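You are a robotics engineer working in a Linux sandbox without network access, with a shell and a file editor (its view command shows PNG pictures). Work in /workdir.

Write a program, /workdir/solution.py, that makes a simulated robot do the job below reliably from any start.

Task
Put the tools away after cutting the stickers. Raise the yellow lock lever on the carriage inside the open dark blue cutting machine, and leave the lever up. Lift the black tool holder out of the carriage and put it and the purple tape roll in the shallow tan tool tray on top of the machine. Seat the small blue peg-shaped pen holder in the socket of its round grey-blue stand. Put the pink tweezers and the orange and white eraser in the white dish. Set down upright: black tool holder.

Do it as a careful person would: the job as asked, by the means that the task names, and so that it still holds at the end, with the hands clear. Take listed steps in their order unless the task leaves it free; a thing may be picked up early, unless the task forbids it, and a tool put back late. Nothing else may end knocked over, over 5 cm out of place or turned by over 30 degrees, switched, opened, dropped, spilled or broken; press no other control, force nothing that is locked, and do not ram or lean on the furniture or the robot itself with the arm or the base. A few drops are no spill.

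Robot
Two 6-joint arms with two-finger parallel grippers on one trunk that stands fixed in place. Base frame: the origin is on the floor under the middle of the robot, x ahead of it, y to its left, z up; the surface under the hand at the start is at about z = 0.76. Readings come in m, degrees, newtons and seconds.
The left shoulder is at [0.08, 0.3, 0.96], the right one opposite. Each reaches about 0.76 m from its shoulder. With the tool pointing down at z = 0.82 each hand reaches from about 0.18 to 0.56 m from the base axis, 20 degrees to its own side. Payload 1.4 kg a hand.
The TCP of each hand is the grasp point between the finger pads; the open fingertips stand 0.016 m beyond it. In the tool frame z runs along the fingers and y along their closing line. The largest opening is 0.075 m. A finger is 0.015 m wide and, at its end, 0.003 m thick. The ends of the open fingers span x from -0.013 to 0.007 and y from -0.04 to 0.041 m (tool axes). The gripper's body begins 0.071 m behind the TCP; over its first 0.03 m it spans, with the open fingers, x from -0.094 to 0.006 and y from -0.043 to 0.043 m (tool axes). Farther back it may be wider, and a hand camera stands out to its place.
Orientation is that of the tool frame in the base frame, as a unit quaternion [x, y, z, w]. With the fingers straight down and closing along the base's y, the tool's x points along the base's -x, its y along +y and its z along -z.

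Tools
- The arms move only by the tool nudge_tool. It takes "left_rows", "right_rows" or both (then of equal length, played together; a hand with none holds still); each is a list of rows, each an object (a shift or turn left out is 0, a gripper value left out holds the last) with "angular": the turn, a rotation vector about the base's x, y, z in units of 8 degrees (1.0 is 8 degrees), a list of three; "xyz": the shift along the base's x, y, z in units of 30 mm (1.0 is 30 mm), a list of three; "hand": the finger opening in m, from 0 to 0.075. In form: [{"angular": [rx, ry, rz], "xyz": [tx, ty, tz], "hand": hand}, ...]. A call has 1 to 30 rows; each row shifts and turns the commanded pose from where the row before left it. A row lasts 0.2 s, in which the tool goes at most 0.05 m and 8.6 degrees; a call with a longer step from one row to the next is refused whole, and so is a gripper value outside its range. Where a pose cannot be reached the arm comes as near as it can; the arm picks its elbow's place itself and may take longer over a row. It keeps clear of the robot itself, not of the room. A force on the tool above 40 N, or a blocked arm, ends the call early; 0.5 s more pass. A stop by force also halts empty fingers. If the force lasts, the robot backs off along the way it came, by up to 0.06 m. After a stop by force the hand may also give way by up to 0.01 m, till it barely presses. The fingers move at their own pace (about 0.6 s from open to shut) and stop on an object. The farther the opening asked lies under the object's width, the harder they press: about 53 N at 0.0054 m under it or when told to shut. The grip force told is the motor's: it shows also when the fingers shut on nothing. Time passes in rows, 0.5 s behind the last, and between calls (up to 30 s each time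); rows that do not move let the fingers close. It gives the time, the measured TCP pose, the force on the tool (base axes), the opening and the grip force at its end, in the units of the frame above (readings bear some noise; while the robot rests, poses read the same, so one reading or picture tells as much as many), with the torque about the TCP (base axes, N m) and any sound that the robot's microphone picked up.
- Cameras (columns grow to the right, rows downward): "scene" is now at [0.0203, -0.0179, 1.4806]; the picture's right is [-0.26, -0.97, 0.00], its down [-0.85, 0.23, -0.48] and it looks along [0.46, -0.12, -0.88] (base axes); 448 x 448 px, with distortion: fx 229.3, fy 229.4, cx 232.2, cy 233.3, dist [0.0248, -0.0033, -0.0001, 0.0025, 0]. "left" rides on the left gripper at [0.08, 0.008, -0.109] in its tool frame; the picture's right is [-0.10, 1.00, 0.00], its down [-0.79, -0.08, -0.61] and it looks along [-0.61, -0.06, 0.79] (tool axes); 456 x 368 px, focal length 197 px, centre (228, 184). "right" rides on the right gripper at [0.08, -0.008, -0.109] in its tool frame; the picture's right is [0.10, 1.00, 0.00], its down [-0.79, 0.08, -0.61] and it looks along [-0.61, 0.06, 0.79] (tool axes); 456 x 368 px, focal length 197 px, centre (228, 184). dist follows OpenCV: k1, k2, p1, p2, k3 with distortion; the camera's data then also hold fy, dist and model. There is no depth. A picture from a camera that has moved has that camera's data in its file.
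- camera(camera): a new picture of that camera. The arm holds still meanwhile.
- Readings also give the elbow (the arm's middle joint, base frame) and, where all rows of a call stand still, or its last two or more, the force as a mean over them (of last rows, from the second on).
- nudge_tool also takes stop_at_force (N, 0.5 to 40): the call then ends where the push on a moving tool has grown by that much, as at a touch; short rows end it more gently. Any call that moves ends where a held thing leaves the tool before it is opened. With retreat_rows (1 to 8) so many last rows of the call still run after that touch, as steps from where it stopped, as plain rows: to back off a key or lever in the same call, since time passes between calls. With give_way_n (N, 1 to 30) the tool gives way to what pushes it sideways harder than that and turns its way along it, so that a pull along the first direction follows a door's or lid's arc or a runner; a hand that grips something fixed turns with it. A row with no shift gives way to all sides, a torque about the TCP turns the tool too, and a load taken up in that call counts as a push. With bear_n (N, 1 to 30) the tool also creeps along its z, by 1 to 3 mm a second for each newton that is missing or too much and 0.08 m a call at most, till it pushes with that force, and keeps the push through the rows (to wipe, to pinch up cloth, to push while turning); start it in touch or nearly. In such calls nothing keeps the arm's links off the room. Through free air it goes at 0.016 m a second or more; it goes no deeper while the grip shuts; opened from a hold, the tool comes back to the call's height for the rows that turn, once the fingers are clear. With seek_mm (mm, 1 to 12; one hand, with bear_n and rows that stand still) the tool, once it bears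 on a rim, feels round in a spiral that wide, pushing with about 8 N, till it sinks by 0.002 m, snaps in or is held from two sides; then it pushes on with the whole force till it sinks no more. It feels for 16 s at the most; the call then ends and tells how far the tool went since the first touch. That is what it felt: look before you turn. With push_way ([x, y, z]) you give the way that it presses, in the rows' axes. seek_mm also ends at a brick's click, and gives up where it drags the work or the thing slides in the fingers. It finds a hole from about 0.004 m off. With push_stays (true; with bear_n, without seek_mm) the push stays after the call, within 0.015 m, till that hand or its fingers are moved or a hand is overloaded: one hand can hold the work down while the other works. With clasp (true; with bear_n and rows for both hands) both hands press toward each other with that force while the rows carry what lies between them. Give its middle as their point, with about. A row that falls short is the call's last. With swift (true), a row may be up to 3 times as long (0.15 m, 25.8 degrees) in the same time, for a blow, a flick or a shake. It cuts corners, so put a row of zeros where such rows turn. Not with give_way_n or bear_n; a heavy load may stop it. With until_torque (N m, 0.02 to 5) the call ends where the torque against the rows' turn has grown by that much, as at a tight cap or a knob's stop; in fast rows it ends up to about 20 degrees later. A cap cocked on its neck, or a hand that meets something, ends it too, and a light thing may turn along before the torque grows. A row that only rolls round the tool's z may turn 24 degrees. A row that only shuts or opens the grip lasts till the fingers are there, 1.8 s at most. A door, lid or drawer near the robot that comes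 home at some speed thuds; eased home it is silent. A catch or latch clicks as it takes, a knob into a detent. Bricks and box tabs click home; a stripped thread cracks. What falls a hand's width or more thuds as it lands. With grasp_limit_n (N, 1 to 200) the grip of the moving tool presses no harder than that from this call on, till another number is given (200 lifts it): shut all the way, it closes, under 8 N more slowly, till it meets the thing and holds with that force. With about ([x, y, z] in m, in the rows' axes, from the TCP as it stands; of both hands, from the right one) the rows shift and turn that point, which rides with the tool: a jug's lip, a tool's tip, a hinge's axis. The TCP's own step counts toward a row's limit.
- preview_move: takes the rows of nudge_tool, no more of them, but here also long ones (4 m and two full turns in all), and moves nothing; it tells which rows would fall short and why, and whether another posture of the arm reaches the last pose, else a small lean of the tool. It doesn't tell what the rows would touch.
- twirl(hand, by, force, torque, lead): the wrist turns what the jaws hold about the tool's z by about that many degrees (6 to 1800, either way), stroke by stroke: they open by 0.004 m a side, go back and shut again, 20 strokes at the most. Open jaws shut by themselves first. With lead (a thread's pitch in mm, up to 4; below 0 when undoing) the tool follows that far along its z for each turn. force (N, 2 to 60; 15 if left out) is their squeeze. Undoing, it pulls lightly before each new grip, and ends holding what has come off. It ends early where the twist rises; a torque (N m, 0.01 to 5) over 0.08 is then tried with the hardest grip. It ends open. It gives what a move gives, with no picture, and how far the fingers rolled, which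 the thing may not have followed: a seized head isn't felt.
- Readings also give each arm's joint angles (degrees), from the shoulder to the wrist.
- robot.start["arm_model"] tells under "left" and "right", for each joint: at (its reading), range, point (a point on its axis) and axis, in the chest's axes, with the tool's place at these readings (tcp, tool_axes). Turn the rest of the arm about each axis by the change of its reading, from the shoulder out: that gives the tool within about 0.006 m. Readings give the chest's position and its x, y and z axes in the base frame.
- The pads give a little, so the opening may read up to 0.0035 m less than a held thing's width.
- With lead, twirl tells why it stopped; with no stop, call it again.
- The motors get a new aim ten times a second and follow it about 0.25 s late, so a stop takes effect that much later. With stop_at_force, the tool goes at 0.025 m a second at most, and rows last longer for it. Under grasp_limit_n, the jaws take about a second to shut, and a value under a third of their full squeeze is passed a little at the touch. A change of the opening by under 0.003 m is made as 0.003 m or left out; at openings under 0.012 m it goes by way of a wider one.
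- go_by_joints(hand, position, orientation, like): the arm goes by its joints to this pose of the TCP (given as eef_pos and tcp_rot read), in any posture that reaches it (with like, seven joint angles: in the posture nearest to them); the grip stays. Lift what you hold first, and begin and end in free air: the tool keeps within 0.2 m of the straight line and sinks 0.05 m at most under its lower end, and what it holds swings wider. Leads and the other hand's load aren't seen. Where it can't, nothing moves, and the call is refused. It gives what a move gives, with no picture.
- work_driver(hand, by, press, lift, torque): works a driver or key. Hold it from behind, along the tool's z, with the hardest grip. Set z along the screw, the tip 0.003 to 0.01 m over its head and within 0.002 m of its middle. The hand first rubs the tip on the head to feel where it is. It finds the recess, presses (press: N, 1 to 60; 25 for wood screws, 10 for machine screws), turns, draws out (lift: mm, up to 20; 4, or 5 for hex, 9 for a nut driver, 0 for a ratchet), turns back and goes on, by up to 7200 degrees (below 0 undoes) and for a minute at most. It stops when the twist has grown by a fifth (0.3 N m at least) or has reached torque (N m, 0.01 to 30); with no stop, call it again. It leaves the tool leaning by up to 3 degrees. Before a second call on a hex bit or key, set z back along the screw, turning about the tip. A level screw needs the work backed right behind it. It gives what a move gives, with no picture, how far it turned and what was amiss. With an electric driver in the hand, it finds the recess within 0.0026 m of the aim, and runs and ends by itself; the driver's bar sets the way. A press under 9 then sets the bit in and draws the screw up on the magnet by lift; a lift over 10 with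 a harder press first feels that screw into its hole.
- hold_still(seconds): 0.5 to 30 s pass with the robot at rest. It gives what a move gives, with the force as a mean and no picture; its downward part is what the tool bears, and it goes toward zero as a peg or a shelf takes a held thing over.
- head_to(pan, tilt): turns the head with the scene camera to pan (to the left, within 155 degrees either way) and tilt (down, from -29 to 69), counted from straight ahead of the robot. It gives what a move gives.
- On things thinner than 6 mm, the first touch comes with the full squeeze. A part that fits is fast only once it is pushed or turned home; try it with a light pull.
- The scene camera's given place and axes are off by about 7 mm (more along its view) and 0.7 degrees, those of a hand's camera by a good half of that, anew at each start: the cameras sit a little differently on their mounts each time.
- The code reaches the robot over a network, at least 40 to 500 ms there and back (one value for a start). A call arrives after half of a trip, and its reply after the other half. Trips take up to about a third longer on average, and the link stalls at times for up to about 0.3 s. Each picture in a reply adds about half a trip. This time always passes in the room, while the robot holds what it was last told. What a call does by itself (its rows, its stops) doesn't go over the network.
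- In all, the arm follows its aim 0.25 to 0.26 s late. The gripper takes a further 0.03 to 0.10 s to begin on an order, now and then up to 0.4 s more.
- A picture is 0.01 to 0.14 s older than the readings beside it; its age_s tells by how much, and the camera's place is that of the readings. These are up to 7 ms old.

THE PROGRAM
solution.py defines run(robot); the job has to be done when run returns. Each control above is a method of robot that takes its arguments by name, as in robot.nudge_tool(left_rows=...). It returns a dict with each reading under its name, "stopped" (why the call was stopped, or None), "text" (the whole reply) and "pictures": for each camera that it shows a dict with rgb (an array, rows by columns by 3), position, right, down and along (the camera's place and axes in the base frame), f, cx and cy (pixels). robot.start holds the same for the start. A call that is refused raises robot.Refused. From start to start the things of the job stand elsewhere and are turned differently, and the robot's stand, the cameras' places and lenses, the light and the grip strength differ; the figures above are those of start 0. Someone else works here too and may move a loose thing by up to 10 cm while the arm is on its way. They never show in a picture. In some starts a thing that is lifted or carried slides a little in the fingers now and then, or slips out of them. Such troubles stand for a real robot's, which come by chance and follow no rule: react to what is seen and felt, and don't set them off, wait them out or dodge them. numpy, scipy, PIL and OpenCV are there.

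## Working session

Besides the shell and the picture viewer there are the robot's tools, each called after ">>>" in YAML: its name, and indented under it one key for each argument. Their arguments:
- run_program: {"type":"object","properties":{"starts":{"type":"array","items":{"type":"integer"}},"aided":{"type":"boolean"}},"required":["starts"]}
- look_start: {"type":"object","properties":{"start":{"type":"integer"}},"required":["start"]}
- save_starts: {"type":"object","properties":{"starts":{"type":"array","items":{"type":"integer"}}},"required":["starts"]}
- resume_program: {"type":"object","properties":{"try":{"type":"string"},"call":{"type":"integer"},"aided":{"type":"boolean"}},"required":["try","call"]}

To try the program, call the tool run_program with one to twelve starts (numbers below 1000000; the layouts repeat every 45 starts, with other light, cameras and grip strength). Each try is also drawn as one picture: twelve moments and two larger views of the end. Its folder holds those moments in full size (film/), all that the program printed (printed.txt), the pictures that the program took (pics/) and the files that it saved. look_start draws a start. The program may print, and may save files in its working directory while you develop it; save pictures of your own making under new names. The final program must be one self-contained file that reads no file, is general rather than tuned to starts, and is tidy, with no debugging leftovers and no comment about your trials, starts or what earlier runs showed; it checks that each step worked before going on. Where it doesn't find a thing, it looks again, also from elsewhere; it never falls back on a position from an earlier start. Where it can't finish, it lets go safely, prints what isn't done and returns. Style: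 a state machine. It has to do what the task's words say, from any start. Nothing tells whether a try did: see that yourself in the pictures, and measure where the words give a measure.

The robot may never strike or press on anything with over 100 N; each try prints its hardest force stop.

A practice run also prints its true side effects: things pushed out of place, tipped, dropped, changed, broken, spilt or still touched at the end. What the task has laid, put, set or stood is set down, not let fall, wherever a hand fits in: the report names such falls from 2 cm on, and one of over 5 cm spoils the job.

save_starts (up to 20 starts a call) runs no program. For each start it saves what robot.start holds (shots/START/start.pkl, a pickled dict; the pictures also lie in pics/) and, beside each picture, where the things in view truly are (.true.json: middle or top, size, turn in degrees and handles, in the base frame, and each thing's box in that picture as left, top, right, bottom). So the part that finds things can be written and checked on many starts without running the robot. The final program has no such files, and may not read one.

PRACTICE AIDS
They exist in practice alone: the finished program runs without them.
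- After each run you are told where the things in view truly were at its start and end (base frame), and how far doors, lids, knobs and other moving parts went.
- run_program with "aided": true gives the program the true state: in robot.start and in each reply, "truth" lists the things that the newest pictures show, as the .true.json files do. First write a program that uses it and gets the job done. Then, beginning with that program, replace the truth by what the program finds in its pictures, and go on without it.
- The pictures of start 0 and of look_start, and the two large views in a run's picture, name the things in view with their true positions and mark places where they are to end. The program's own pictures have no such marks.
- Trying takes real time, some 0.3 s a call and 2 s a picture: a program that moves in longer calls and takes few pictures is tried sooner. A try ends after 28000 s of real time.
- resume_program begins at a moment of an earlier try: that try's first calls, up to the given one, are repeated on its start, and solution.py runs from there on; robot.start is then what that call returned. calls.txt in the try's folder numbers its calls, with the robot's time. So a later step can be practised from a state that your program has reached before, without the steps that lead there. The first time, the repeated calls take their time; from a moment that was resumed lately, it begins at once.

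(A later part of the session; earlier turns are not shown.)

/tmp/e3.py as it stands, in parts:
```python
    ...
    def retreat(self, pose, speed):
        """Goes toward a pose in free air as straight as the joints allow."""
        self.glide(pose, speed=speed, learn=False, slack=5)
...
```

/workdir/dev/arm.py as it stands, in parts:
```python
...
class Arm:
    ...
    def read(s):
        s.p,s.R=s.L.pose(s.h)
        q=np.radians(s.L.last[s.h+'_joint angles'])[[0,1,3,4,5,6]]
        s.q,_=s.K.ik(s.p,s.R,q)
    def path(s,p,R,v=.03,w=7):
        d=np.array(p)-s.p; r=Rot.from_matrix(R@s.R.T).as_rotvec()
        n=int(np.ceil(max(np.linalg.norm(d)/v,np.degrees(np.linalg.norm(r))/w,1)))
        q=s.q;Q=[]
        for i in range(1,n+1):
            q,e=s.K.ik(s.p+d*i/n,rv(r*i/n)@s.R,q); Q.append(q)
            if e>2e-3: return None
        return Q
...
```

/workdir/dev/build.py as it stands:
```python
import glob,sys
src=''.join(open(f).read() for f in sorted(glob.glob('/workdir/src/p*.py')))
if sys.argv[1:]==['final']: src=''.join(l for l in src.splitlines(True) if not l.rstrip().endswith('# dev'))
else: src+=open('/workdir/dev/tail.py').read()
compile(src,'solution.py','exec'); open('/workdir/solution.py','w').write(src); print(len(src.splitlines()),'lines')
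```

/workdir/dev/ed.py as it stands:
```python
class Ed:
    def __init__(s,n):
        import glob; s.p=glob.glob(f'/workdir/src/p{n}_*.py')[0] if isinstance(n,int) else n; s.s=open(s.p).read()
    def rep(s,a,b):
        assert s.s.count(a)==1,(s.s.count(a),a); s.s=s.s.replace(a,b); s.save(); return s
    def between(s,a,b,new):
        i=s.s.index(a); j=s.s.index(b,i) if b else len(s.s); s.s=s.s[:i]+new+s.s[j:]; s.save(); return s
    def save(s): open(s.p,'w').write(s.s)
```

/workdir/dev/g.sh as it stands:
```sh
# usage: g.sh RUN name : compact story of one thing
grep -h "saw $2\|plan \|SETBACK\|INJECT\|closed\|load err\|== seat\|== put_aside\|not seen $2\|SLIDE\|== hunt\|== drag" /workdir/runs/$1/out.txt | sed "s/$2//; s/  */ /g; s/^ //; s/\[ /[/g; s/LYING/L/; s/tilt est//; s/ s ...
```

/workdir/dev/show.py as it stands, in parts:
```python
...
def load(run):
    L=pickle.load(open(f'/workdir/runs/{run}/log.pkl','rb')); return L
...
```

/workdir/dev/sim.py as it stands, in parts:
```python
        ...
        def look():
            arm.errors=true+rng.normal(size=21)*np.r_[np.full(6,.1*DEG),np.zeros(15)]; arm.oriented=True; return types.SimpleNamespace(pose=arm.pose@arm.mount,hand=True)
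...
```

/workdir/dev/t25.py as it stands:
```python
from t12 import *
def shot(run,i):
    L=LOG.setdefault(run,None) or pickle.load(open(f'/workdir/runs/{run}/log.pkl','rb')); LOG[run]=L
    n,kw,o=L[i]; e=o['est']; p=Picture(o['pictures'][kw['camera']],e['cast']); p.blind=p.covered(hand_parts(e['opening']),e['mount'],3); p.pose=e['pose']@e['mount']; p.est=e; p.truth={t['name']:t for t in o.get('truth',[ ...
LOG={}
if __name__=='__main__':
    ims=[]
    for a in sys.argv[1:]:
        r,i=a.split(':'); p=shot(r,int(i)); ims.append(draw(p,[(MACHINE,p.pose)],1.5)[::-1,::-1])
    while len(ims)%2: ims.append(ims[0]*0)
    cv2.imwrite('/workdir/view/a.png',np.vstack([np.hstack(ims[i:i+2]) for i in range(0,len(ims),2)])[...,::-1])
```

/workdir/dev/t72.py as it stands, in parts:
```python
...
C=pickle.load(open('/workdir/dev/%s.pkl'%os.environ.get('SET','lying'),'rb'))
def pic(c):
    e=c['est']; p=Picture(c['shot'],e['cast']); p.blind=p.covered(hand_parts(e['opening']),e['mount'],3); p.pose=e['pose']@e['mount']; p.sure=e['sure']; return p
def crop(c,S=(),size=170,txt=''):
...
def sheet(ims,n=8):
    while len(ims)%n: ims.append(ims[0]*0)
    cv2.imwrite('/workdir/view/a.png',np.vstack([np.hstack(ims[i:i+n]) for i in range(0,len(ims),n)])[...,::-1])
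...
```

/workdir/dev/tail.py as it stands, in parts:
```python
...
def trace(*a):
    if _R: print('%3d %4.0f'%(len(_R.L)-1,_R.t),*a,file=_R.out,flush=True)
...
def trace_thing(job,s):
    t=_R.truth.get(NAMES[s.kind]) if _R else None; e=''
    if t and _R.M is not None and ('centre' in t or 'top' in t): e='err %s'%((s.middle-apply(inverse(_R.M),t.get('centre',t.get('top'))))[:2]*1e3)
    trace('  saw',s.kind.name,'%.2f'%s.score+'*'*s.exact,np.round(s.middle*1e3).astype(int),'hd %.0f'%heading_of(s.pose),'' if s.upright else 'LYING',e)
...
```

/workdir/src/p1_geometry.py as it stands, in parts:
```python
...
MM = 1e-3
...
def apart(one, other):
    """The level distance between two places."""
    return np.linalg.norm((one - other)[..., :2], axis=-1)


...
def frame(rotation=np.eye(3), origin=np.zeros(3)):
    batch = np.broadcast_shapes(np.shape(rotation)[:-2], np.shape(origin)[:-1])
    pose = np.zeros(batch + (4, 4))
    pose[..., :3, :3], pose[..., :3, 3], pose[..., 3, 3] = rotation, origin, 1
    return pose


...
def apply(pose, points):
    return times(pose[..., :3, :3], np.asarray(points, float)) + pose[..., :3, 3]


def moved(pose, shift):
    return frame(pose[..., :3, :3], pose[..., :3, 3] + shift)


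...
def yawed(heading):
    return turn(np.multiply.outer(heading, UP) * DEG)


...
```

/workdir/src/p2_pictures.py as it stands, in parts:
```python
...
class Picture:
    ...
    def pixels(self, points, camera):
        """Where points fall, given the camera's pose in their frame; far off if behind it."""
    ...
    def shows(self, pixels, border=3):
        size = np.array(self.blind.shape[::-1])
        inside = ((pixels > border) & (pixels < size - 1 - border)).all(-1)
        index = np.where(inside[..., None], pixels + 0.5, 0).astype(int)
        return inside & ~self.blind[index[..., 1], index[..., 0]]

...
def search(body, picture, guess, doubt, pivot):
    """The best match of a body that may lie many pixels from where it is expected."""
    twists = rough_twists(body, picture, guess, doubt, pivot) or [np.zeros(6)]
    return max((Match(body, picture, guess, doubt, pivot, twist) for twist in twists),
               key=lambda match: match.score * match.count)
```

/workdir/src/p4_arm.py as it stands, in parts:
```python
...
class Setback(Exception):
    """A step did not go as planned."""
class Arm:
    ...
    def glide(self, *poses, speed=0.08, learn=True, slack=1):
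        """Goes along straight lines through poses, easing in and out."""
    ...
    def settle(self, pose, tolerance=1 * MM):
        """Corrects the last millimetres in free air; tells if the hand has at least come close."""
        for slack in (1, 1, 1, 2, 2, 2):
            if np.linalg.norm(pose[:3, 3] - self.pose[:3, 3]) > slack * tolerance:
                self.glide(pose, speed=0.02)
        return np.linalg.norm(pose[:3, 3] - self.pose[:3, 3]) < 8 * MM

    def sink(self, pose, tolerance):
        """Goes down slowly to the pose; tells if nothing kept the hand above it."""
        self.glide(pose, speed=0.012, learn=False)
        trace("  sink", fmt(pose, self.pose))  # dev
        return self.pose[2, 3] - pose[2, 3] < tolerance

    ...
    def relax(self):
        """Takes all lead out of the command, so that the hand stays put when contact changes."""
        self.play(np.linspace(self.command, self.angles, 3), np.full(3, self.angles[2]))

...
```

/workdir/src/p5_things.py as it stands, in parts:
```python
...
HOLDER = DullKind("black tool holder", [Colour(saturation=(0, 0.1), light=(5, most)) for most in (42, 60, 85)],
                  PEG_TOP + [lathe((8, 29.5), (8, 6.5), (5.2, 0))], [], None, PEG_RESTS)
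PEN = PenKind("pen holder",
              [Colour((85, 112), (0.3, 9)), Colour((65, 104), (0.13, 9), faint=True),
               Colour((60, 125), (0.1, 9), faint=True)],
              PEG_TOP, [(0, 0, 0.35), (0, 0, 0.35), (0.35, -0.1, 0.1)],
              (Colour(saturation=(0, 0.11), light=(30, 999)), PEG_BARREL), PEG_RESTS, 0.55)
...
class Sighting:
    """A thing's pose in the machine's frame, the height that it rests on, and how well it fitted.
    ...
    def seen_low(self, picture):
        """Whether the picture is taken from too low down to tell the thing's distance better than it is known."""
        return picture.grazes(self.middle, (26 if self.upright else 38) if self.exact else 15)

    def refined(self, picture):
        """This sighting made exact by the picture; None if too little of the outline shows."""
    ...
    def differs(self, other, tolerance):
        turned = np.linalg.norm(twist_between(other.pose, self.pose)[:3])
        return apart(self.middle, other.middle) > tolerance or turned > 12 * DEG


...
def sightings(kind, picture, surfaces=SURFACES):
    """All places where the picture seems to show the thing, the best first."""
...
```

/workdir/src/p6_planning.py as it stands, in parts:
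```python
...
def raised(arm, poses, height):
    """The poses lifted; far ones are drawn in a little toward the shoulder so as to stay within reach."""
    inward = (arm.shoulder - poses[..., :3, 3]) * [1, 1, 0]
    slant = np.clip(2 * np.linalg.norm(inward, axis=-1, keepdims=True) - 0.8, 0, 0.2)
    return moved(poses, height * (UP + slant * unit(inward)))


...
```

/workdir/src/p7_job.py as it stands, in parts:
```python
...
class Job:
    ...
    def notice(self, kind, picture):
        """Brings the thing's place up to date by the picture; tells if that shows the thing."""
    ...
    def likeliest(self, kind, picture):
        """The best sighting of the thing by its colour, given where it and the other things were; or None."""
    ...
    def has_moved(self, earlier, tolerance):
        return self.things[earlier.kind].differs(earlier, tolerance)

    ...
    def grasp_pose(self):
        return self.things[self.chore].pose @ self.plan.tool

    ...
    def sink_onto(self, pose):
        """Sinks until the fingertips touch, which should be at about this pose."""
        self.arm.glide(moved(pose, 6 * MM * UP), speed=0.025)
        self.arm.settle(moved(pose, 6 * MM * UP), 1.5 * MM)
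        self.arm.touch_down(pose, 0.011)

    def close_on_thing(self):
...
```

```bash
cd /workdir && for s in 25 34; do echo "== $s"; bash dev/g.sh 032_start$s "pen holder" | grep -v "load err" | cut -c1-62 | paste -d'|' - - - ; done
```

```text
== 25
11 0.78 [-199 298 772] hd -146 L err [23. 13.2]|13 0.89* [-221 284 785] hd 0 err [1.1 -0.6]|13 plan left 1:-30/23
15 0.91* [-221 285 785] hd 0 err [0.5 -0.2]|18 0.95* [-222 285 786] hd 0 err [-0. 0.3]|22 closed 16.2
25 == seat |54 closed 16.5|59 INJECT topple [-166.8 348.9 760. ]
62 not seen None|64 0.68 [-151 368 775] hd -136 L err [2.3 6.4]|66 0.87 [-149 362 772] hd 66 L err [4. 0.1]
66 plan left 5:60/-14/r-19|68 0.88* [-154 365 775] hd -134 L err [-0.9 2.6]|68 plan left 6:48/1/r-10
70 0.91* [-154 364 776] hd -135 L err [-0.3 1.9]|73 0.86* [-154 365 777] hd -135 L err [-1.1 2.8]|78 closed 25.7
79 == put_aside |91 not seen None|93 0.90* [-270 356 771] hd -20 L err [2.1 0.7]
93 plan left 3:-20/-26|95 0.93* [-277 358 772] hd -22 L err [-5.2 3.5]|98 0.94* [-277 360 772] hd -22 L err [-5.4 5. ]
105 closed 16.5|106 SLIDE? tool xyz, tilt [-6.4 -2.5 -1.8 0.2] w 16.5|108 == seat 
140 closed 16.5|145 INJECT topple [-112.5 282.9 760. ]|148 0.76 [-132 284 772] hd 168 L err [3.4 0.5]
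150 0.87* [-134 284 771] hd 153 L err [1.1 0.6]|150 plan left 2:-27/39|152 0.91* [-134 285 772] hd 151 L err [1.6 1.4]
155 0.89* [-133 286 773] hd 152 L err [2.1 2.3]|157 closed 16.5|161 == seat 
190 closed 16.2|196 INJECT topple [-222.6 351. 760. ]|199 not seen None
201 not seen None|203 not seen 0.33 [23.2 -431.9 771.6]|205 0.57 [-229 380 772] hd -34 L err [15.8 17.7]
207 0.85 [-243 367 772] hd 142 L err [2.1 4.8]|207 plan left 2:-38/39|209 0.89* [-245 367 779] hd -50 L err [0.4 4.8]
209 plan left 3:-48/19/r10|211 0.86 [-241 366 772] hd 134 L err [4.3 4. ]|211 plan left 2:-47/33
213 0.86 [-243 366 772] hd 129 L err [1.8 3.6]|216 0.82* [-245 367 779] hd -49 L err [-0.2 4.9]|216 SETBACK someone has moved the 
220 not seen None|222 0.87 [-244 366 772] hd 138 L err [1.3 4.4]|222 plan left 2:-42/33
224 0.87* [-247 366 778] hd -50 L err [-1.4 3.7]|224 plan left 3:-50/19|226 0.87* [-245 364 777] hd -50 L err [0.1 2.3]
229 0.89* [-247 366 779] hd -50 L err [-1.9 4. ]|238 closed 35.6|239 SETBACK the fingers did not get the 
243 not seen None|245 0.83 [-250 358 772] hd 122 L err [1.4 5.2]|245 plan left 3:122/-29
247 0.81* [-254 359 777] hd -69 L err [-2.8 6. ]|247 plan left 5:-71/9/r-10|250 0.88 [-252 352 775] hd -68 L err [0. -0.9]
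253 0.82 [-254 352 775] hd -70 L err [-2.7 -0.5]|264 closed 22.4|265 SLIDE? tool xyz, tilt [-1.2 -3.1 33.6 -0.1] w 0.0
265 SETBACK the left arm was stopped: stopped in row 5 (left h|268 not seen None|270 not seen None
272 not seen 0.34 [26.8 -433.5 771.6]|274 0.63 [-241 356 785] hd 0 err [18.4 6.7]|277 0.83* [-258 350 775] hd -72 L err [1.2 0.3]
277 plan left 5:-70/4/r10|279 0.94* [-259 348 774] hd -75 L err [-0.1 -1.3]|282 0.86 [-261 351 775] hd -75 L err [-1.4 1.2]
292 closed 25.7|293 SLIDE? tool xyz, tilt [0.3 0.4 8.5 1. ] w 25.7|293 == put_aside 
309 0.81 [-280 303 772] hd -60 L err [-12. 6.3]|311 0.78 [-266 299 772] hd -173 L err [2.3 1.6]|311 plan left 2:10/33/r-10
313 0.81* [-267 299 772] hd -177 L err [1.1 1.7]|316 0.86* [-267 299 772] hd -178 L err [1.1 2.2]|326 closed 16.2
328 SLIDE? tool xyz, tilt [0.1 5.3 -5.4 0.2] w 16.2|333 == seat |361 closed 16.5
366 INJECT topple [-245.1 282.8 760. ]|369 0.75 [-215 266 772] hd -40 L err [1.4 3.1]|371 0.80* [-214 263 771] hd -26 L err [2.6 0. ]
371 plan left 4:-26/27|373 0.88* [-213 262 770] hd -27 L err [3.8 -0.6]|376 0.84* [-212 264 770] hd -27 L err [4.8 1.2]
378 closed 26.1|379 == put_aside |392 not seen None
394 0.88* [-275 358 771] hd -19 L err [2.7 0.5]|394 plan left 3:-19/-23|396 0.94* [-282 362 774] hd -19 L err [-4.7 4.2]
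399 0.93* [-281 362 772] hd -19 L err [-2.8 3.7]|409 closed 16.5|412 == seat 
== 34
11 0.78 [-208 350 772] hd -130 L err [12.9 20.1]|13 0.91* [-221 330 785] hd 0 err [-0.1 -0.3]|13 plan left 1:-20/23
15 0.96* [-221 329 785] hd 0 err [-0.3 -0.7]|18 0.97* [-222 330 785] hd -0 err [-0.7 -0. ]|21 closed 16.5
24 == seat |54 closed 16.5|60 INJECT topple [-137.4 329.1 760. ]
63 0.90 [-93 262 775] hd -69 L err [0.7 1.1]|65 0.89* [-93 260 775] hd -72 L err [1.3 -0.6]|65 plan left 8:111/-25/r-10
68 0.91* [-94 262 774] hd -73 L err [-0.3 0.9]|71 0.90* [-95 263 773] hd -74 L err [-0.6 1.6]|82 closed 25.8
83 == put_aside |98 0.84 [-209 404 772] hd -69 L err [0.3 1.9]|100 0.88* [-208 402 771] hd -49 L err [1.1 0.4]
100 plan left 3:-49/-26|102 0.93* [-213 404 766] hd -49 L err [-3.9 2.3]|105 0.93* [-214 406 766] hd -49 L err [-5.1 4. ]
110 closed 16.5|111 SLIDE? tool xyz, tilt [-2. 1.5 -8.1 0.9] w 16.5|114 == seat 
143 closed 16.5|149 INJECT topple [-240.9 395.3 760. ]|152 0.90 [-257 414 775] hd -66 L err [-4.1 -0.6]
154 0.91* [-253 416 771] hd 128 L err [0.3 0.6]|154 plan left 4:128/-29|156 0.91* [-257 417 765] hd 127 L err [-4. 1.9]
159 0.92* [-258 418 771] hd 127 L err [-4.6 2.7]|164 closed 16.2|168 == seat 
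196 closed 16.5|201 INJECT topple [-217. 270.3 760. ]|204 0.70 [-162 305 772] hd -126 L err [2.2 7. ]
206 0.85* [-163 298 785] hd 180 L err [0.9 -0.2]|206 plan left 11:-30/45|208 0.89* [-163 298 785] hd 179 L err [0.7 -0.4]
211 0.89* [-163 298 786] hd 179 L err [0.7 -0.4]|216 closed 25.8|217 == put_aside 
232 0.85 [-312 360 772] hd -156 L err [-5.6 0.5]|234 0.86 [-306 360 775] hd -0 L err [0.5 0.5]|234 plan left 3:-0/19
236 0.93* [-307 360 775] hd -0 L err [-0.8 1.3]|239 0.95* [-309 361 776] hd 0 L err [-3. 2.5]|243 closed 26.0
244 == put_aside |258 0.91 [-206 326 772] hd -21 L err [0.1 -1.6]|260 0.96* [-206 328 771] hd -20 L err [0.3 -0.2]
260 plan left 2:-20/33|262 0.93* [-206 328 772] hd -20 L err [0. 0.3]|265 0.90* [-206 328 772] hd -19 L err [0. 0.3]
267 closed 16.5|269 SLIDE? tool xyz, tilt [-89.4 -20.9 145.5 10.2] w 0.0|269 SETBACK the left arm was stopped: stopped in row 14 (left 
272 0.68 [-102 157 820] hd 0 err [0.6 -14.5]|276 0.83 [-96 169 810] hd 153 L err [6.6 -3.5]|276 plan left 5:-27/11
278 0.86 [-99 170 810] hd 146 L err [3.9 -2.5]|281 0.83* [-102 172 805] hd -34 L err [0.8 -0.4]|281 SETBACK someone has moved the 
286 0.68 [-103 157 820] hd 0 err [-0.1 -14.7]|289 0.81 [-96 169 810] hd 152 L err [6.9 -3.5]|289 plan left 5:-29/11
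291 0.86* [-103 172 806] hd -33 L err [-0.2 0.4]|291 plan left 7:-27/-7/r19|293 0.78* [-104 173 806] hd -33 L err [-0.9 0.9]
296 0.77* [-104 173 806] hd -33 L err [-0.7 0.8]|304 closed 0.0|305 SETBACK the fingers did not get the 
310 0.93 [-153 333 772] hd -92 L err [1.1 2.2]|312 0.87* [-154 331 771] hd -74 L err [0.4 0.1]|312 plan left 4:106/33
315 0.94* [-156 334 772] hd -77 L err [-1.8 3.4]|318 0.88* [-157 334 771] hd -78 L err [-2.5 3.3]|324 closed 16.5
331 == seat |363 closed 16.5|368 INJECT topple [-124.2 337.1 760. ]
371 0.78 [-123 308 772] hd -84 L err [1.3 3.2]|373 0.87* [-123 306 771] hd -65 L err [0.8 0.7]|373 plan left 4:-65/27
375 0.91* [-123 303 770] hd -65 L err [0.7 -2.4]|378 0.85 [-116 283 772] hd 99 L err [8. -22.3]|378 SETBACK someone has moved the 
383 0.79 [-123 306 772] hd -78 L err [0.7 1.1]|385 0.85* [-123 306 771] hd -65 L err [0.7 0.6]|385 plan left 4:-65/27
387 0.90* [-123 303 770] hd -65 L err [0.5 -2.1]|390 0.83 [-119 293 775] hd 114 L err [4.9 -12.4]|390 SETBACK someone has moved the 
395 0.83 [-120 308 772] hd -90 L err [3.7 2.5]|397 0.87* [-123 305 771] hd -66 L err [0.9 0.4]|397 plan left 4:-66/27
399 0.89* [-123 302 770] hd -65 L err [0.8 -2.5]|402 0.84* [-124 304 771] hd -65 L err [0.1 -1.4]|404 closed 25.8
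405 == put_aside |421 0.89 [-273 354 775] hd -174 L err [-2.8 -4. ]|423 0.87* [-269 359 771] hd -21 L err [0.8 1. ]
423 plan left 3:-21/-23|425 0.93* [-275 359 768] hd -21 L err [-4.7 1.5]|428 0.92* [-276 360 768] hd -20 L err [-5.9 2.5]
433 closed 16.5|436 == seat |
```

```bash
cd /workdir && awk '$1>=289 && $1<=312' runs/032_start34/out.txt | cut -c1-150; ls runs/032_start34/pics | wc -l; python - <<'EOF'
import pickle
L=pickle.load(open('/workdir/runs/032_start34/log.pkl','rb'))
n=0
for i,(c,kw,o) in enumerate(L):
    if c=='camera':
        n+=1
        if 285<i<313: print(i,kw,n)
    if 290<i<308 and isinstance(o,dict):
        print(i,c,[(t['centre'],t['tilt']) for t in o.get('truth',[]) if t['name']=='pen holder'],o.get('left_ft_force'),o.get('left_eef_pos'),o.get('heard'))
EOF
ls runs/032_start34/pics | sed -n 95,110p
```

```text
289  620   look left True 0.97 199 [ 0.  -0.   0.   0.2  0.6  0. ]
289  620   saw pen holder 0.81 [-96 169 810] hd 152 LYING err [ 6.9 -3.5]
289  620 costs [None, 4.7]
289  620 plan left 5:-29/11
290  628   travelled -29/11 [-93.5 167.1 878.4] [ 0.  -0.  -0.2  0.7 -0.1  0.6]
291  628   look left True 0.96 166 [ 0.  -0.1  0.1  0.1  0.7  0.5]
291  628   saw pen holder 0.86* [-103  172  806] hd -33 LYING err [-0.2  0.4]
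291  628 costs [6.8]
291  628 plan left 7:-27/-7/r19
292  631   travelled -27/-7/r19 [-85.9 157.5 881.6] [-0.2 -0.4 -0.1  0.7 -0.5  1.4]
293  631   look left True 0.85 129 [ 0.1 -0.1 -0.   0.5  0.1  0. ]
293  631   saw pen holder 0.78* [-104  173  806] hd -33 LYING err [-0.9  0.9]
293  631 == grasp pen holder
296  635   look left True 0.86 119 [-0.   0.1 -0.3 -0.1 -1.5  0. ]
296  635   saw pen holder 0.77* [-104  173  806] hd -33 LYING err [-0.7  0.8]
303  648   closing [ 1.  -1.   0.2  1.9  0.7 12.2]
304  649   closed 0.0 [ 1.1 -1.7  1.2  6.9  6.7  6. ]
305  650 SETBACK the fingers did not get the pen holder
305  650 == recover pen holder
306  652 == survey pen holder
310  663   saw stand 0.92 [-240  112  775] hd 0  err [-0.4  1.1]
310  663   saw pen holder 0.93 [-153  333  772] hd -92 LYING err [1.1 2.2]
310  663 == choose pen holder
310  663 == approach pen holder
311  670   travelled -15/22 [-210.9  348.7  930. ] [-0.5  0.4 -0.2  1.6  0.9 -9.3]
312  670   look left True 0.95 112 [-0.2 -0.   0.1 -0.3 -0.4 -0.4]
312  670   saw pen holder 0.87* [-154  331  771] hd -74 LYING err [0.4 0.1]
312  670 costs [3.7]
312  670 plan left 4:106/33
188
286 {'camera': 'scene'} 56
289 {'camera': 'left'} 57
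291 {'camera': 'left'} 58
291 camera [([0.426, 0.322, 0.807], 73)] None None None
292 nudge_tool [([0.426, 0.322, 0.807], 73)] [-8.9, 4.1, -0.6] [0.4451, 0.3059, 0.8817] None
293 {'camera': 'left'} 59
293 camera [([0.426, 0.322, 0.807], 73)] None None None
294 nudge_tool [([0.426, 0.322, 0.807], 73)] [-3.1, 0.9, 0.5] [0.4455, 0.3057, 0.8819] None
295 nudge_tool [([0.426, 0.322, 0.807], 73)] [-0.7, 0.7, 2.1] [0.4438, 0.3074, 0.8432] None
296 {'camera': 'left'} 60
296 camera [([0.426, 0.322, 0.807], 73)] None None None
297 nudge_tool [([0.426, 0.322, 0.807], 73)] [-1.5, -1.2, 8.2] [0.4457, 0.309, 0.8334] None
298 nudge_tool [([0.426, 0.322, 0.807], 73)] [-3.6, -1.6, 7.2] [0.4458, 0.3089, 0.833] None
299 nudge_tool [([0.426, 0.322, 0.807], 73)] [-3.6, -1.8, 8.7] [0.4456, 0.3088, 0.8323] None
300 nudge_tool [([0.426, 0.322, 0.807], 73)] [-8.2, -1.4, 8.0] [0.4457, 0.3088, 0.8318] None
301 nudge_tool [([0.426, 0.322, 0.807], 73)] [-6.8, -1.0, 8.0] [0.4457, 0.3088, 0.8318] None
302 nudge_tool [([0.426, 0.322, 0.807], 73)] [-5.1, -0.8, 9.6] [0.4457, 0.309, 0.8318] None
303 nudge_tool [([0.426, 0.322, 0.807], 73)] [-7.5, -2.1, 7.7] [0.4455, 0.309, 0.8326] None
304 nudge_tool [([0.406, 0.369, 0.807], 73)] [-2.8, 0.6, 5.7] [0.4505, 0.315, 0.8265] None
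305 nudge_tool [([0.375, 0.481, 0.772], 73)] [-3.9, 0.4, 3.2] [0.4411, 0.3113, 0.818] None
306 nudge_tool [([0.375, 0.481, 0.772], 73)] [-1.1, 0.4, -2.4] [0.4394, 0.3069, 0.845] None
307 nudge_tool [([0.375, 0.481, 0.772], 73)] [2.3, 4.0, 1.3] [0.1548, 0.5909, 0.9811] None
310 {'camera': 'scene'} 61
312 {'camera': 'left'} 62
278_left.json
278_left.png
286_left.json
286_left.png
288_left.json
288_left.png
298_scene.json
298_scene.png
300_left.json
300_left.png
302_left.json
302_left.png
305_left.json
305_left.png
313_scene.json
313_scene.png
```

```bash
cd /workdir && python - <<'EOF'
import sys; sys.path.insert(0,'dev')
from ed import Ed
e=Ed(6)
e.rep('''def withdrawn(poses, length):''','''def poised(arm, pose):
    """The pose from which the open fingers come down round a thing, within the plane between them."""
    way, across = raised(arm, pose, 0.022)[:3, 3] - pose[:3, 3], pose[:3, 1]
    return moved(pose, way - across * (way @ across))


def withdrawn(poses, length):''')
e=Ed(7)
e.between('''        arm.glide(raised(arm, self.grasp_pose(), 0.022), speed=0.05)''','''        self.close_on_thing()
        arm.retreat(raised(arm, arm.pose, 0.045), 0.04)''','''        arm.glide(poised(arm, self.grasp_pose()), speed=0.05)
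        self.notice(kind, arm.look())
        if self.has_moved(planned, 0.01):
            raise Setback(f"someone has moved the {kind.name}")
        pose = self.grasp_pose()
        free = arm.settle(poised(arm, pose), 1.5 * MM)
        if free and kind in (HOLDER, PEN):
            free = arm.sink(pose, 7 * MM, 0.025) and arm.settle(pose)
        elif free:
            self.sink_onto(pose)
            arm.relax()
        if not free:
            self.failures[kind].append(pose)
            raise Setback(f"the hand does not get down to the {kind.name}")
''')
e.between('''        known = self.things.get(kind)
        followed = known and known.refined(picture)''','''        trace_thing(self, seen)''','''        known = self.things.get(kind)
        exact = known and known.exact
        end_on = exact and not known.upright and known.seen_low(picture)
        seen = followed = known and known.refined(picture)
        if not (exact and followed and (end_on or known.upright and followed.score > 0.85)):
            seen = self.likeliest(kind, picture) or followed
            if exact and followed and (not seen.exact or seen.score < followed.score):
                seen = followed
            if end_on and seen and apart(seen.middle, known.middle) < 0.03:
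                seen = known
        if seen is None:
            return False
        if exact and not seen.exact and seen.pose[:3, 0] @ known.pose[:3, 0] < -0.9:
            seen = Sighting(kind, seen.pose @ frame(yawed(180)), seen.floor, seen.score)
        if not exact or seen.exact or seen.differs(known, 0.015):
            self.things[kind] = seen
''')
e=Ed(4)
e.rep('''    def sink(self, pose, tolerance):''','''    def sink(self, pose, tolerance, speed=0.012):''')
e.rep('''        self.glide(pose, speed=0.012, learn=False)
        trace("  sink"''','''        self.glide(pose, speed=speed, learn=False)
        trace("  sink"''')
EOF
grep -h -B3 "closing" runs/02[4-8]_start*/out.txt | grep -c closing; python - <<'EOF'
import glob,re,numpy as np
v=[]
for f in glob.glob('/workdir/runs/0[23]*_start*/out.txt'):
    for l in open(f):
        m=re.search(r'== (\w+) (.*)',l)
        if m: st,ch=m[1],m[2]
        m=re.search(r'closing \[(.*)\]',l)
        if m and ch=='pen holder': v.append(list(map(float,m[1].split())))
v=np.array(v); print(len(v),np.sort(v[:,5])[-8:],np.sort(np.linalg.norm(v[:,3:],axis=1))[-8:])
EOF
```

```text
118
121 [ 1.4  2.4  2.4  2.6  6.   6.6 12.2 12.2] [ 3.57910603  4.14125585  6.44748013  7.21734023  7.80320447  8.08022277
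 12.2294726  12.36689128]
```

```bash
cd /workdir && echo '{"drill":["black tool holder",3,1]}' > dev/faults.json && python dev/build.py
```

```text
2175 lines
```

>>> run_program:
  starts: [3,25,14]
  aided: true

```text
start 3: the program ran to its end; ended at 609 s after 220 calls; force stops 0; side effects: cut holder tipped; picture: runs/033_start3/film.png
truly, at the start (base frame, m): washi tape middle [0.427, 0.295, 0.767], turned 25.0 degrees; plotter tool tray top [0.753, 0.1, 0.886], turned -90.0 degrees; holder lock lever middle [0.678, -0.004, 0.84], turned to 0.0 degrees (shut 0.0, open 75.0); contour holder middle [0.679, 0.01, 0.829], turned -90.0 degrees; pen holder middle [0.349, 0.241, 0.785], turned 82.0 degrees; holder stand top [0.44, 0.1, 0.764], turned -90.0 degrees; craft tweezers middle [0.383, -0.23, 0.761], turned 97.0 degrees; sorting dish middle [0.504, -0.373, 0.781], turned -180.0 degrees; eraser middle [0.356, -0.423, 0.766], turned -34.0 degrees; tweezer leg middle [0.384, -0.238, 0.765], turned to -0.0 degrees (shut 0.0, open 3.0); holder stand middle [0.44, 0.1, 0.775], turned -90.0 degrees; plotter front cover middle [0.546, 0.0, 0.783], turned to 119.6 degrees (shut 0.0, open 120.0); start key middle [0.721, -0.14, 0.91], slid to -0.0 (shut 0.0, open 0.002); notebook cover middle [0.712, -0.458, 0.772], turned to -0.0 degrees (shut 0.0, open 180.0); feed key middle [0.721, -0.098, 0.91], slid to -0.0 (shut 0.0, open 0.002); data lead connector middle [0.657, 0.564, 0.764], turned 117.0 degrees
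truly, at the end (base frame, m): washi tape middle [0.478, 0.291, 0.767], turned 29.0 degrees; plotter tool tray top [0.753, 0.1, 0.886], turned -90.0 degrees; holder lock lever middle [0.688, -0.018, 0.84], turned to 75.0 degrees (shut 0.0, open 75.0); contour holder middle [0.734, 0.049, 0.898], turned -147.0 degrees; pen holder middle [0.349, 0.241, 0.785], turned 82.0 degrees; holder stand top [0.44, 0.1, 0.764], turned -90.0 degrees; sorting dish middle [0.504, -0.373, 0.781], turned -180.0 degrees; eraser middle [0.356, -0.423, 0.766], turned -34.0 degrees; tweezer leg middle [0.384, -0.238, 0.765], turned to -0.0 degrees (shut 0.0, open 3.0)
truly, parts that move: holder lock lever turns from 0 (shut) to 75 (open) degrees: 0 at the start, 0 to 75 on the way, 75 at the end; tweezer leg turns from 0 (shut) to 3 (open) degrees: -0 at the start, -0 to -0 on the way, -0 at the end; plotter front cover turns from 0 (shut) to 120 (open) degrees: 119.6 at the start, 119.6 to 119.6 on the way, 119.6 at the end; start key slides from 0 (shut) to 2 (open) mm: -0 at the start, -0 to -0 on the way, -0 at the end; notebook cover turns from 0 (shut) to 180 (open) degrees: -0 at the start, -0 to -0 on the way, -0 at the end; feed key slides from 0 (shut) to 2 (open) mm: -0 at the start, -0 to -0 on the way, -0 at the end; plotter control panel turns from 12 (shut) to 62 (open) degrees: 12 at the start, 12 to 12 on the way, 12 at the end; home key slides from 0 (shut) to 2 (open) mm: -0 at the start, -0 to -0 on the way, -0 at the end
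Setback: not all is in the tray
Setback: there is no way to take the black tool holder
Setback: there is no way to take the black tool holder
Setback: there is no way to take the black tool holder
Setback: there is no way to take the black tool holder
Setback: there is no way to take the black tool holder
Setback: there is no way to take the black tool holder
Setback: there is no way to take the black tool holder
Setback: there is no way to take the black tool holder
Not done: putting the black tool holder in the tray.

start 25: the program ran to its end; ended at 434 s after 159 calls; force stops 0; side effects: cut holder tipped; picture: runs/033_start25/film.png
truly, at the start (base frame, m): washi tape middle [0.117, 0.67, 0.767], turned -44.0 degrees; holder lock lever middle [0.553, 0.547, 0.84], turned to 0.0 degrees (shut 0.0, open 75.0); contour holder middle [0.544, 0.558, 0.829], turned -45.0 degrees; pen holder middle [0.193, 0.596, 0.785], turned 50.0 degrees; holder stand top [0.311, 0.453, 0.764], turned -45.0 degrees; craft tweezers middle [0.485, 0.152, 0.761], turned 89.0 degrees; sorting dish middle [0.69, 0.156, 0.781], turned -42.0 degrees; eraser middle [0.656, 0.008, 0.766], turned -102.0 degrees; plotter front cover middle [0.457, 0.457, 0.783], turned to 119.6 degrees (shut 0.0, open 120.0); holder stand middle [0.311, 0.453, 0.775], turned -45.0 degrees; tweezer leg middle [0.485, 0.145, 0.765], turned to -0.0 degrees (shut 0.0, open 3.0); plotter carriage middle [0.56, 0.573, 0.837], slid to 0.09 (shut -0.052, open 0.252); feed key middle [0.65, 0.511, 0.91], slid to -0.0 (shut 0.0, open 0.002); start key middle [0.68, 0.481, 0.91], slid to -0.0 (shut 0.0, open 0.002); home key middle [0.71, 0.452, 0.91], slid to -0.0 (shut 0.0, open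 0.002); craft plotter middle [0.574, 0.574, 0.829], turned -45.0 degrees
truly, at the end (base frame, m): plotter tool tray top [0.532, 0.674, 0.886], turned -45.0 degrees; holder lock lever middle [0.572, 0.542, 0.84], turned to 73.8 degrees (shut 0.0, open 75.0); contour holder middle [0.553, 0.676, 0.898], turned -63.0 degrees; holder stand top [0.311, 0.453, 0.764], turned -45.0 degrees; craft tweezers middle [0.485, 0.152, 0.761], turned 89.0 degrees; sorting dish middle [0.69, 0.156, 0.781], turned -42.0 degrees; holder stand middle [0.311, 0.453, 0.775], turned -45.0 degrees
truly, parts that move: holder lock lever turns from 0 (shut) to 75 (open) degrees: 0 at the start, 0 to 75 on the way, 73.8 at the end; plotter front cover turns from 0 (shut) to 120 (open) degrees: 119.6 at the start, 119.6 to 119.6 on the way, 119.6 at the end; tweezer leg turns from 0 (shut) to 3 (open) degrees: -0 at the start, -0 to -0 on the way, -0 at the end; plotter carriage slides from -52 (shut) to 252 (open) mm: 90 at the start, 90 to 93.4 on the way, 93.4 at the end; feed key slides from 0 (shut) to 2 (open) mm: -0 at the start, -0 to -0 on the way, -0 at the end; start key slides from 0 (shut) to 2 (open) mm: -0 at the start, -0 to -0 on the way, -0 at the end; home key slides from 0 (shut) to 2 (open) mm: -0 at the start, -0 to -0 on the way, -0 at the end; plotter control panel turns from 12 (shut) to 62 (open) degrees: 12 at the start, 12 to 12 on the way, 12 at the end
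Setback: the black tool holder can't be found
Setback: the fingers did not get the black tool holder
Setback: the black tool holder can't be found
Setback: the fingers did not get the black tool holder
Not done: putting the black tool holder in the tray.

start 14: the program ran to its end; ended at 301 s after 111 calls; force stops 0; side effects: cut holder tipped; picture: runs/033_start14/film.png
truly, at the start (base frame, m): washi tape middle [0.629, 0.372, 0.767], turned -125.0 degrees; plotter tool tray top [0.753, 0.1, 0.886], turned -90.0 degrees; holder lock lever middle [0.678, -0.004, 0.84], turned to 0.0 degrees (shut 0.0, open 75.0); contour holder middle [0.679, 0.01, 0.829], turned -90.0 degrees; pen holder middle [0.364, 0.292, 0.785], turned 90.0 degrees; holder stand top [0.44, 0.1, 0.764], turned -90.0 degrees; craft tweezers middle [0.374, -0.096, 0.761], turned -117.0 degrees; sorting dish middle [0.546, -0.387, 0.781], turned 178.0 degrees; eraser middle [0.446, -0.222, 0.766], turned 149.0 degrees; tweezer leg middle [0.378, -0.089, 0.765], turned to -0.0 degrees (shut 0.0, open 3.0); plotter front cover middle [0.546, 0.0, 0.783], turned to 119.6 degrees (shut 0.0, open 120.0); data lead connector middle [0.657, 0.564, 0.764], turned 117.0 degrees; start key middle [0.721, -0.14, 0.91], slid to -0.0 (shut 0.0, open 0.002); notebook cover middle [0.712, -0.458, 0.772], turned to -0.0 degrees (shut 0.0, open 180.0); feed key middle [0.721, -0.098, 0.91], slid to -0.0 (shut 0.0, open 0.002); plotter control panel middle [0.753, -0.126, 0.911], turned to 12.0 degrees (shut 12.0, open 62.0)
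truly, at the end (base frame, m): washi tape middle [0.629, 0.372, 0.767], turned -125.0 degrees; plotter tool tray top [0.753, 0.1, 0.886], turned -90.0 degrees; holder lock lever middle [0.688, -0.019, 0.84], turned to 75.0 degrees (shut 0.0, open 75.0); contour holder middle [0.723, 0.045, 0.904], turned -103.0 degrees; pen holder middle [0.364, 0.292, 0.785], turned 90.0 degrees; holder stand top [0.44, 0.1, 0.764], turned -90.0 degrees; sorting dish middle [0.546, -0.387, 0.781], turned 178.0 degrees; eraser middle [0.446, -0.222, 0.766], turned 149.0 degrees
truly, parts that move: holder lock lever turns from 0 (shut) to 75 (open) degrees: 0 at the start, 0 to 75 on the way, 75 at the end; tweezer leg turns from 0 (shut) to 3 (open) degrees: -0 at the start, -0 to -0 on the way, -0 at the end; plotter front cover turns from 0 (shut) to 120 (open) degrees: 119.6 at the start, 119.6 to 119.6 on the way, 119.6 at the end; start key slides from 0 (shut) to 2 (open) mm: -0 at the start, -0 to -0 on the way, -0 at the end; notebook cover turns from 0 (shut) to 180 (open) degrees: -0 at the start, -0 to -0 on the way, -0 at the end; feed key slides from 0 (shut) to 2 (open) mm: -0 at the start, -0 to -0 on the way, -0 at the end; plotter control panel turns from 12 (shut) to 62 (open) degrees: 12 at the start, 12 to 12 on the way, 12 at the end; home key slides from 0 (shut) to 2 (open) mm: -0 at the start, -0 to -0 on the way, -0 at the end
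Setback: someone has moved the black tool holder
Setback: lost sight of the black tool holder
Setback: there is no way to take the black tool holder
Setback: there is no way to take the black tool holder
Setback: there is no way to take the black tool holder
Setback: there is no way to take the black tool holder
Setback: there is no way to take the black tool holder
Setback: there is no way to take the black tool holder
Not done: putting the black tool holder in the tray.
```

```bash
cd /workdir && for s in 3 25 14; do echo "== $s"; bash dev/g.sh 033_start$s "black tool holder" | grep -v "load err" | cut -c1-62 | head -48| paste -d'|' - - - ; grep "last contour" runs/033_start$s/out.txt; done
```

```text
== 3
46 closed 16.5|52 INJECT topple [-180.3 101.8 795.5]|54 == hunt 
57 0.87* [-154 87 810] hd -27 L err [0.6 -0.1]|59 1.00* [-154 87 810] hd -25 L err [0.6 -0.1]|59 plan right 11:158/-25/r-10
66 0.98* [-154 87 810] hd -26 L err [0.6 -0.1]|69 0.95* [-154 87 810] hd -24 L err [1.4 -0.1]|78 closed 25.9
79 SLIDE? tool xyz, tilt [-1. 0.6 2.4 -26.9] w 25.9|79 == put_aside |80 SLIDE? tool xyz, tilt [-2.8 0.6 0.3 34.6] w 25.9
98 0.78* [-298 -1 775] hd -180 L err [-0.6 0.8]|98 plan left 7:0/6|100 0.87* [-298 -1 775] hd -179 L err [-1.3 0.8]
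103 0.91* [-300 -1 775] hd -180 L err [-2.8 0.8]|109 closed 25.9|110 SLIDE? tool xyz, tilt [-3.7 -0.8 4. -27.4] w 25.9
110 == put_aside |111 SLIDE? tool xyz, tilt [-7.9 -1.7 2.6 36. ] w 25.9|126 not seen 0.86 [22.1 173. 803.6]
126 1.00* [-300 352 772] hd -45 L err [3.7 -1.3]|126 plan left 5:-48/-5/r-10|128 1.05* [-306 353 772] hd -42 L err [-2.3 0.2]
131 1.05* [-306 355 772] hd -39 L err [-2.3 1.7]|135 closed 14.3|136 SLIDE? tool xyz, tilt [-3.2 1.1 -3.4 29.8] w 14.3
137 SLIDE? tool xyz, tilt [-1.7 0.6 -3.5 173.9] w 14.3|160 SETBACK not all is in the tray|171 closed 14.9
172 SLIDE? tool xyz, tilt [1.6 -6.6 -4.8 175.4] w 14.6|173 SLIDE? tool xyz, tilt [-0.6 0.5 -3.4 118.9] w 14.6|176 INJECT topple [70. 81.8 886. ]
178 == hunt |181 0.67* [52 52 901] hd 81 L err [-3.4 2.8]|183 0.83* [51 50 902] hd 78 L err [-3.9 1.4]
183 SETBACK there is no way to take the |188 0.83* [51 50 901] hd 70 L err [-3.9 1.4]|188 SETBACK there is no way to take the 
193 0.79* [51 50 901] hd 69 L err [-3.9 1.4]|193 SETBACK there is no way to take the |198 0.80* [51 51 901] hd 68 L err [-3.7 2.1]
198 SETBACK there is no way to take the |203 0.82* [51 50 901] hd 70 L err [-3.9 1.4]|203 SETBACK there is no way to take the 
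208 0.79* [51 50 901] hd 70 L err [-3.9 1.4]|208 SETBACK there is no way to take the |213 0.79* [51 50 901] hd 67 L err [-3.9 1.4]
220  609 last contour holder [ 55.  49. 898.] 77
== 25
57 closed 16.2|63 INJECT topple [70. 106.8 886. ]|65 == hunt 
67 not seen 0.74 [86.1 -147.1 908.8]|68 not seen 0.38 [78.5 -87.1 803.6]|70 not seen 0.40 [114. 117.7 803.6]
72 not seen 0.50 [117.1 -175.2 806.8]|75 not seen 0.54 [-238.5 372.5 771.6]|78 not seen 0.56 [32.9 410. 771.6]
80 not seen None|83 not seen 0.64 [-374.6 204.9 771.6]|86 not seen 0.31 [-72.5 -211. 807.1]
88 not seen 0.40 [-196.3 -166. 774.8]|88 SETBACK the can't be found|91 plan left 5:-0/50
104 closed 0.0|105 SETBACK the fingers did not get the |108 == hunt 
112 not seen 0.47 [39. 8. 803.6]|114 not seen 0.66 [82. -145.7 908.8]|116 not seen 0.66 [16.8 139.1 806.8]
118 not seen 0.31 [123.6 190.1 806.8]|120 not seen 0.61 [41.2 410.1 771.6]|123 not seen 0.59 [-20.7 202.7 806.8]
126 not seen 0.47 [-5.4 487. 774.8]|129 not seen 0.43 [-193.8 -344.4 774.8]|132 not seen None
136 not seen 0.35 [-196.4 -190.5 774.8]|136 SETBACK the can't be found|139 plan left 7:20/66
155 closed 0.0|156 SETBACK the fingers did not get the |
159  434 last contour holder [ 89.  87. 898.] 77
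== 14
49 closed 16.6|55 INJECT topple [70. 50.5 886. ]|57 == hunt 
60 0.84* [55 43 899] hd 152 L err [11. -2.4]|62 0.79* [54 40 900] hd 152 L err [10.1 -5.3]|62 plan left 60:-25/63/r-10
64 0.76* [56 44 901] hd 154 L err [12.2 -1.3]|67 0.57* [90 48 807] hd -102 L err [46.1 3.4]|67 SETBACK someone has moved the 
73 not seen 0.41 [-67.9 198.6 807.1]|75 not seen None|75 SETBACK lost sight of the 
77 == hunt |80 not seen 0.47 [89.6 190.3 803.6]|82 0.80* [47 34 901] hd 84 L err [2.8 -10.9]
84 0.80* [47 34 901] hd 84 L err [2.8 -10.9]|84 SETBACK there is no way to take the |89 0.80* [47 34 901] hd 84 L err [2.8 -10.9]
89 SETBACK there is no way to take the |94 0.80* [47 34 901] hd 84 L err [2.8 -10.9]|94 SETBACK there is no way to take the 
99 0.80* [47 34 901] hd 84 L err [2.8 -10.9]|99 SETBACK there is no way to take the |104 0.80* [47 34 901] hd 84 L err [2.8 -10.9]
104 SETBACK there is no way to take the |109 0.80* [47 34 901] hd 84 L err [2.8 -10.9]|109 SETBACK there is no way to take the 
111  301 last contour holder [ 44.  45. 904.] 58
```

```bash
cd /workdir/dev && cat > t78.py <<'EOF'
from t25 import *
import glob,os
cases=[]
for d in sorted(glob.glob('/workdir/runs/0[123]*_start*/log.pkl')):
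    r=d.split('/')[-2]
    if int(r[:3])<17 or not os.path.exists(d[:-7]+'out.txt'): continue
    txt=open(d[:-7]+'out.txt').read()
    if 'INJECT' not in txt or r[:3] in('031','032'): continue
    L=LOG[r]=pickle.load(open(d,'rb')); seen=[]
    for i,(n,kw,o) in enumerate(L):
        if n!='camera' or 'est' not in o or 'sure' not in o['est'] or o['est']['load']: continue
        t={t['name']:t for t in o.get('truth',[])}.get('contour holder')
        if not t or 'centre' not in t or t['tilt']<10: continue
        p=shot(r,i); c=apply(p.B,t['centre'])
        if np.linalg.norm(c-p.pose[:3,3])<.33 and p.shows(p.pixels(c[None],p.pose),8)[0] and all(np.linalg.norm(p.pose[:3,3]-q)+np.linalg.norm(c-cc)>.01 for q,cc in seen):
            seen.append((p.pose[:3,3],c)); cases.append(dict(r=r,i=i,shot=o['pictures'][kw['camera']],est=o['est'],c=c,t=t))
    LOG.pop(r)
pickle.dump(cases,open('/workdir/dev/black.pkl','wb'))
from collections import Counter
print(len(cases),Counter(c['r'] for c in cases)); print(Counter((c['t']['tilt'],round(c['c'][2]*1e3)) for c in cases))
EOF
python t78.py; cat > t79.py <<'EOF'
from t72 import *
ims=[]
for j,c in enumerate(C[:48]):
    p=pic(c); S=[s for s in sightings(HOLDER,p) if apart(s.middle,c['c'])<.03]
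    ims.append(crop(c,S[:1] if len(sys.argv)>1 else [],txt='%d t%d'%(j,c['t']['tilt'])+(' >%.0f %.2f'%(np.degrees(np.arccos(S[0].pose[2,2])),S[0].score) if S else '')))
sheet(ims)
EOF
SET=black python t79.py
```

```text
37 Counter({'025_start33': 13, '033_start3': 12, '025_start32': 5, '033_start14': 3, '025_start37': 2, '025_start36': 1, '033_start25': 1})
Counter({(77, 808): 11, (83, 899): 6, (31, 793): 5, (77, 898): 3, (58, 904): 3, (77, 772): 3, (104, 774): 3, (180, 911): 2, (81, 899): 1})
```

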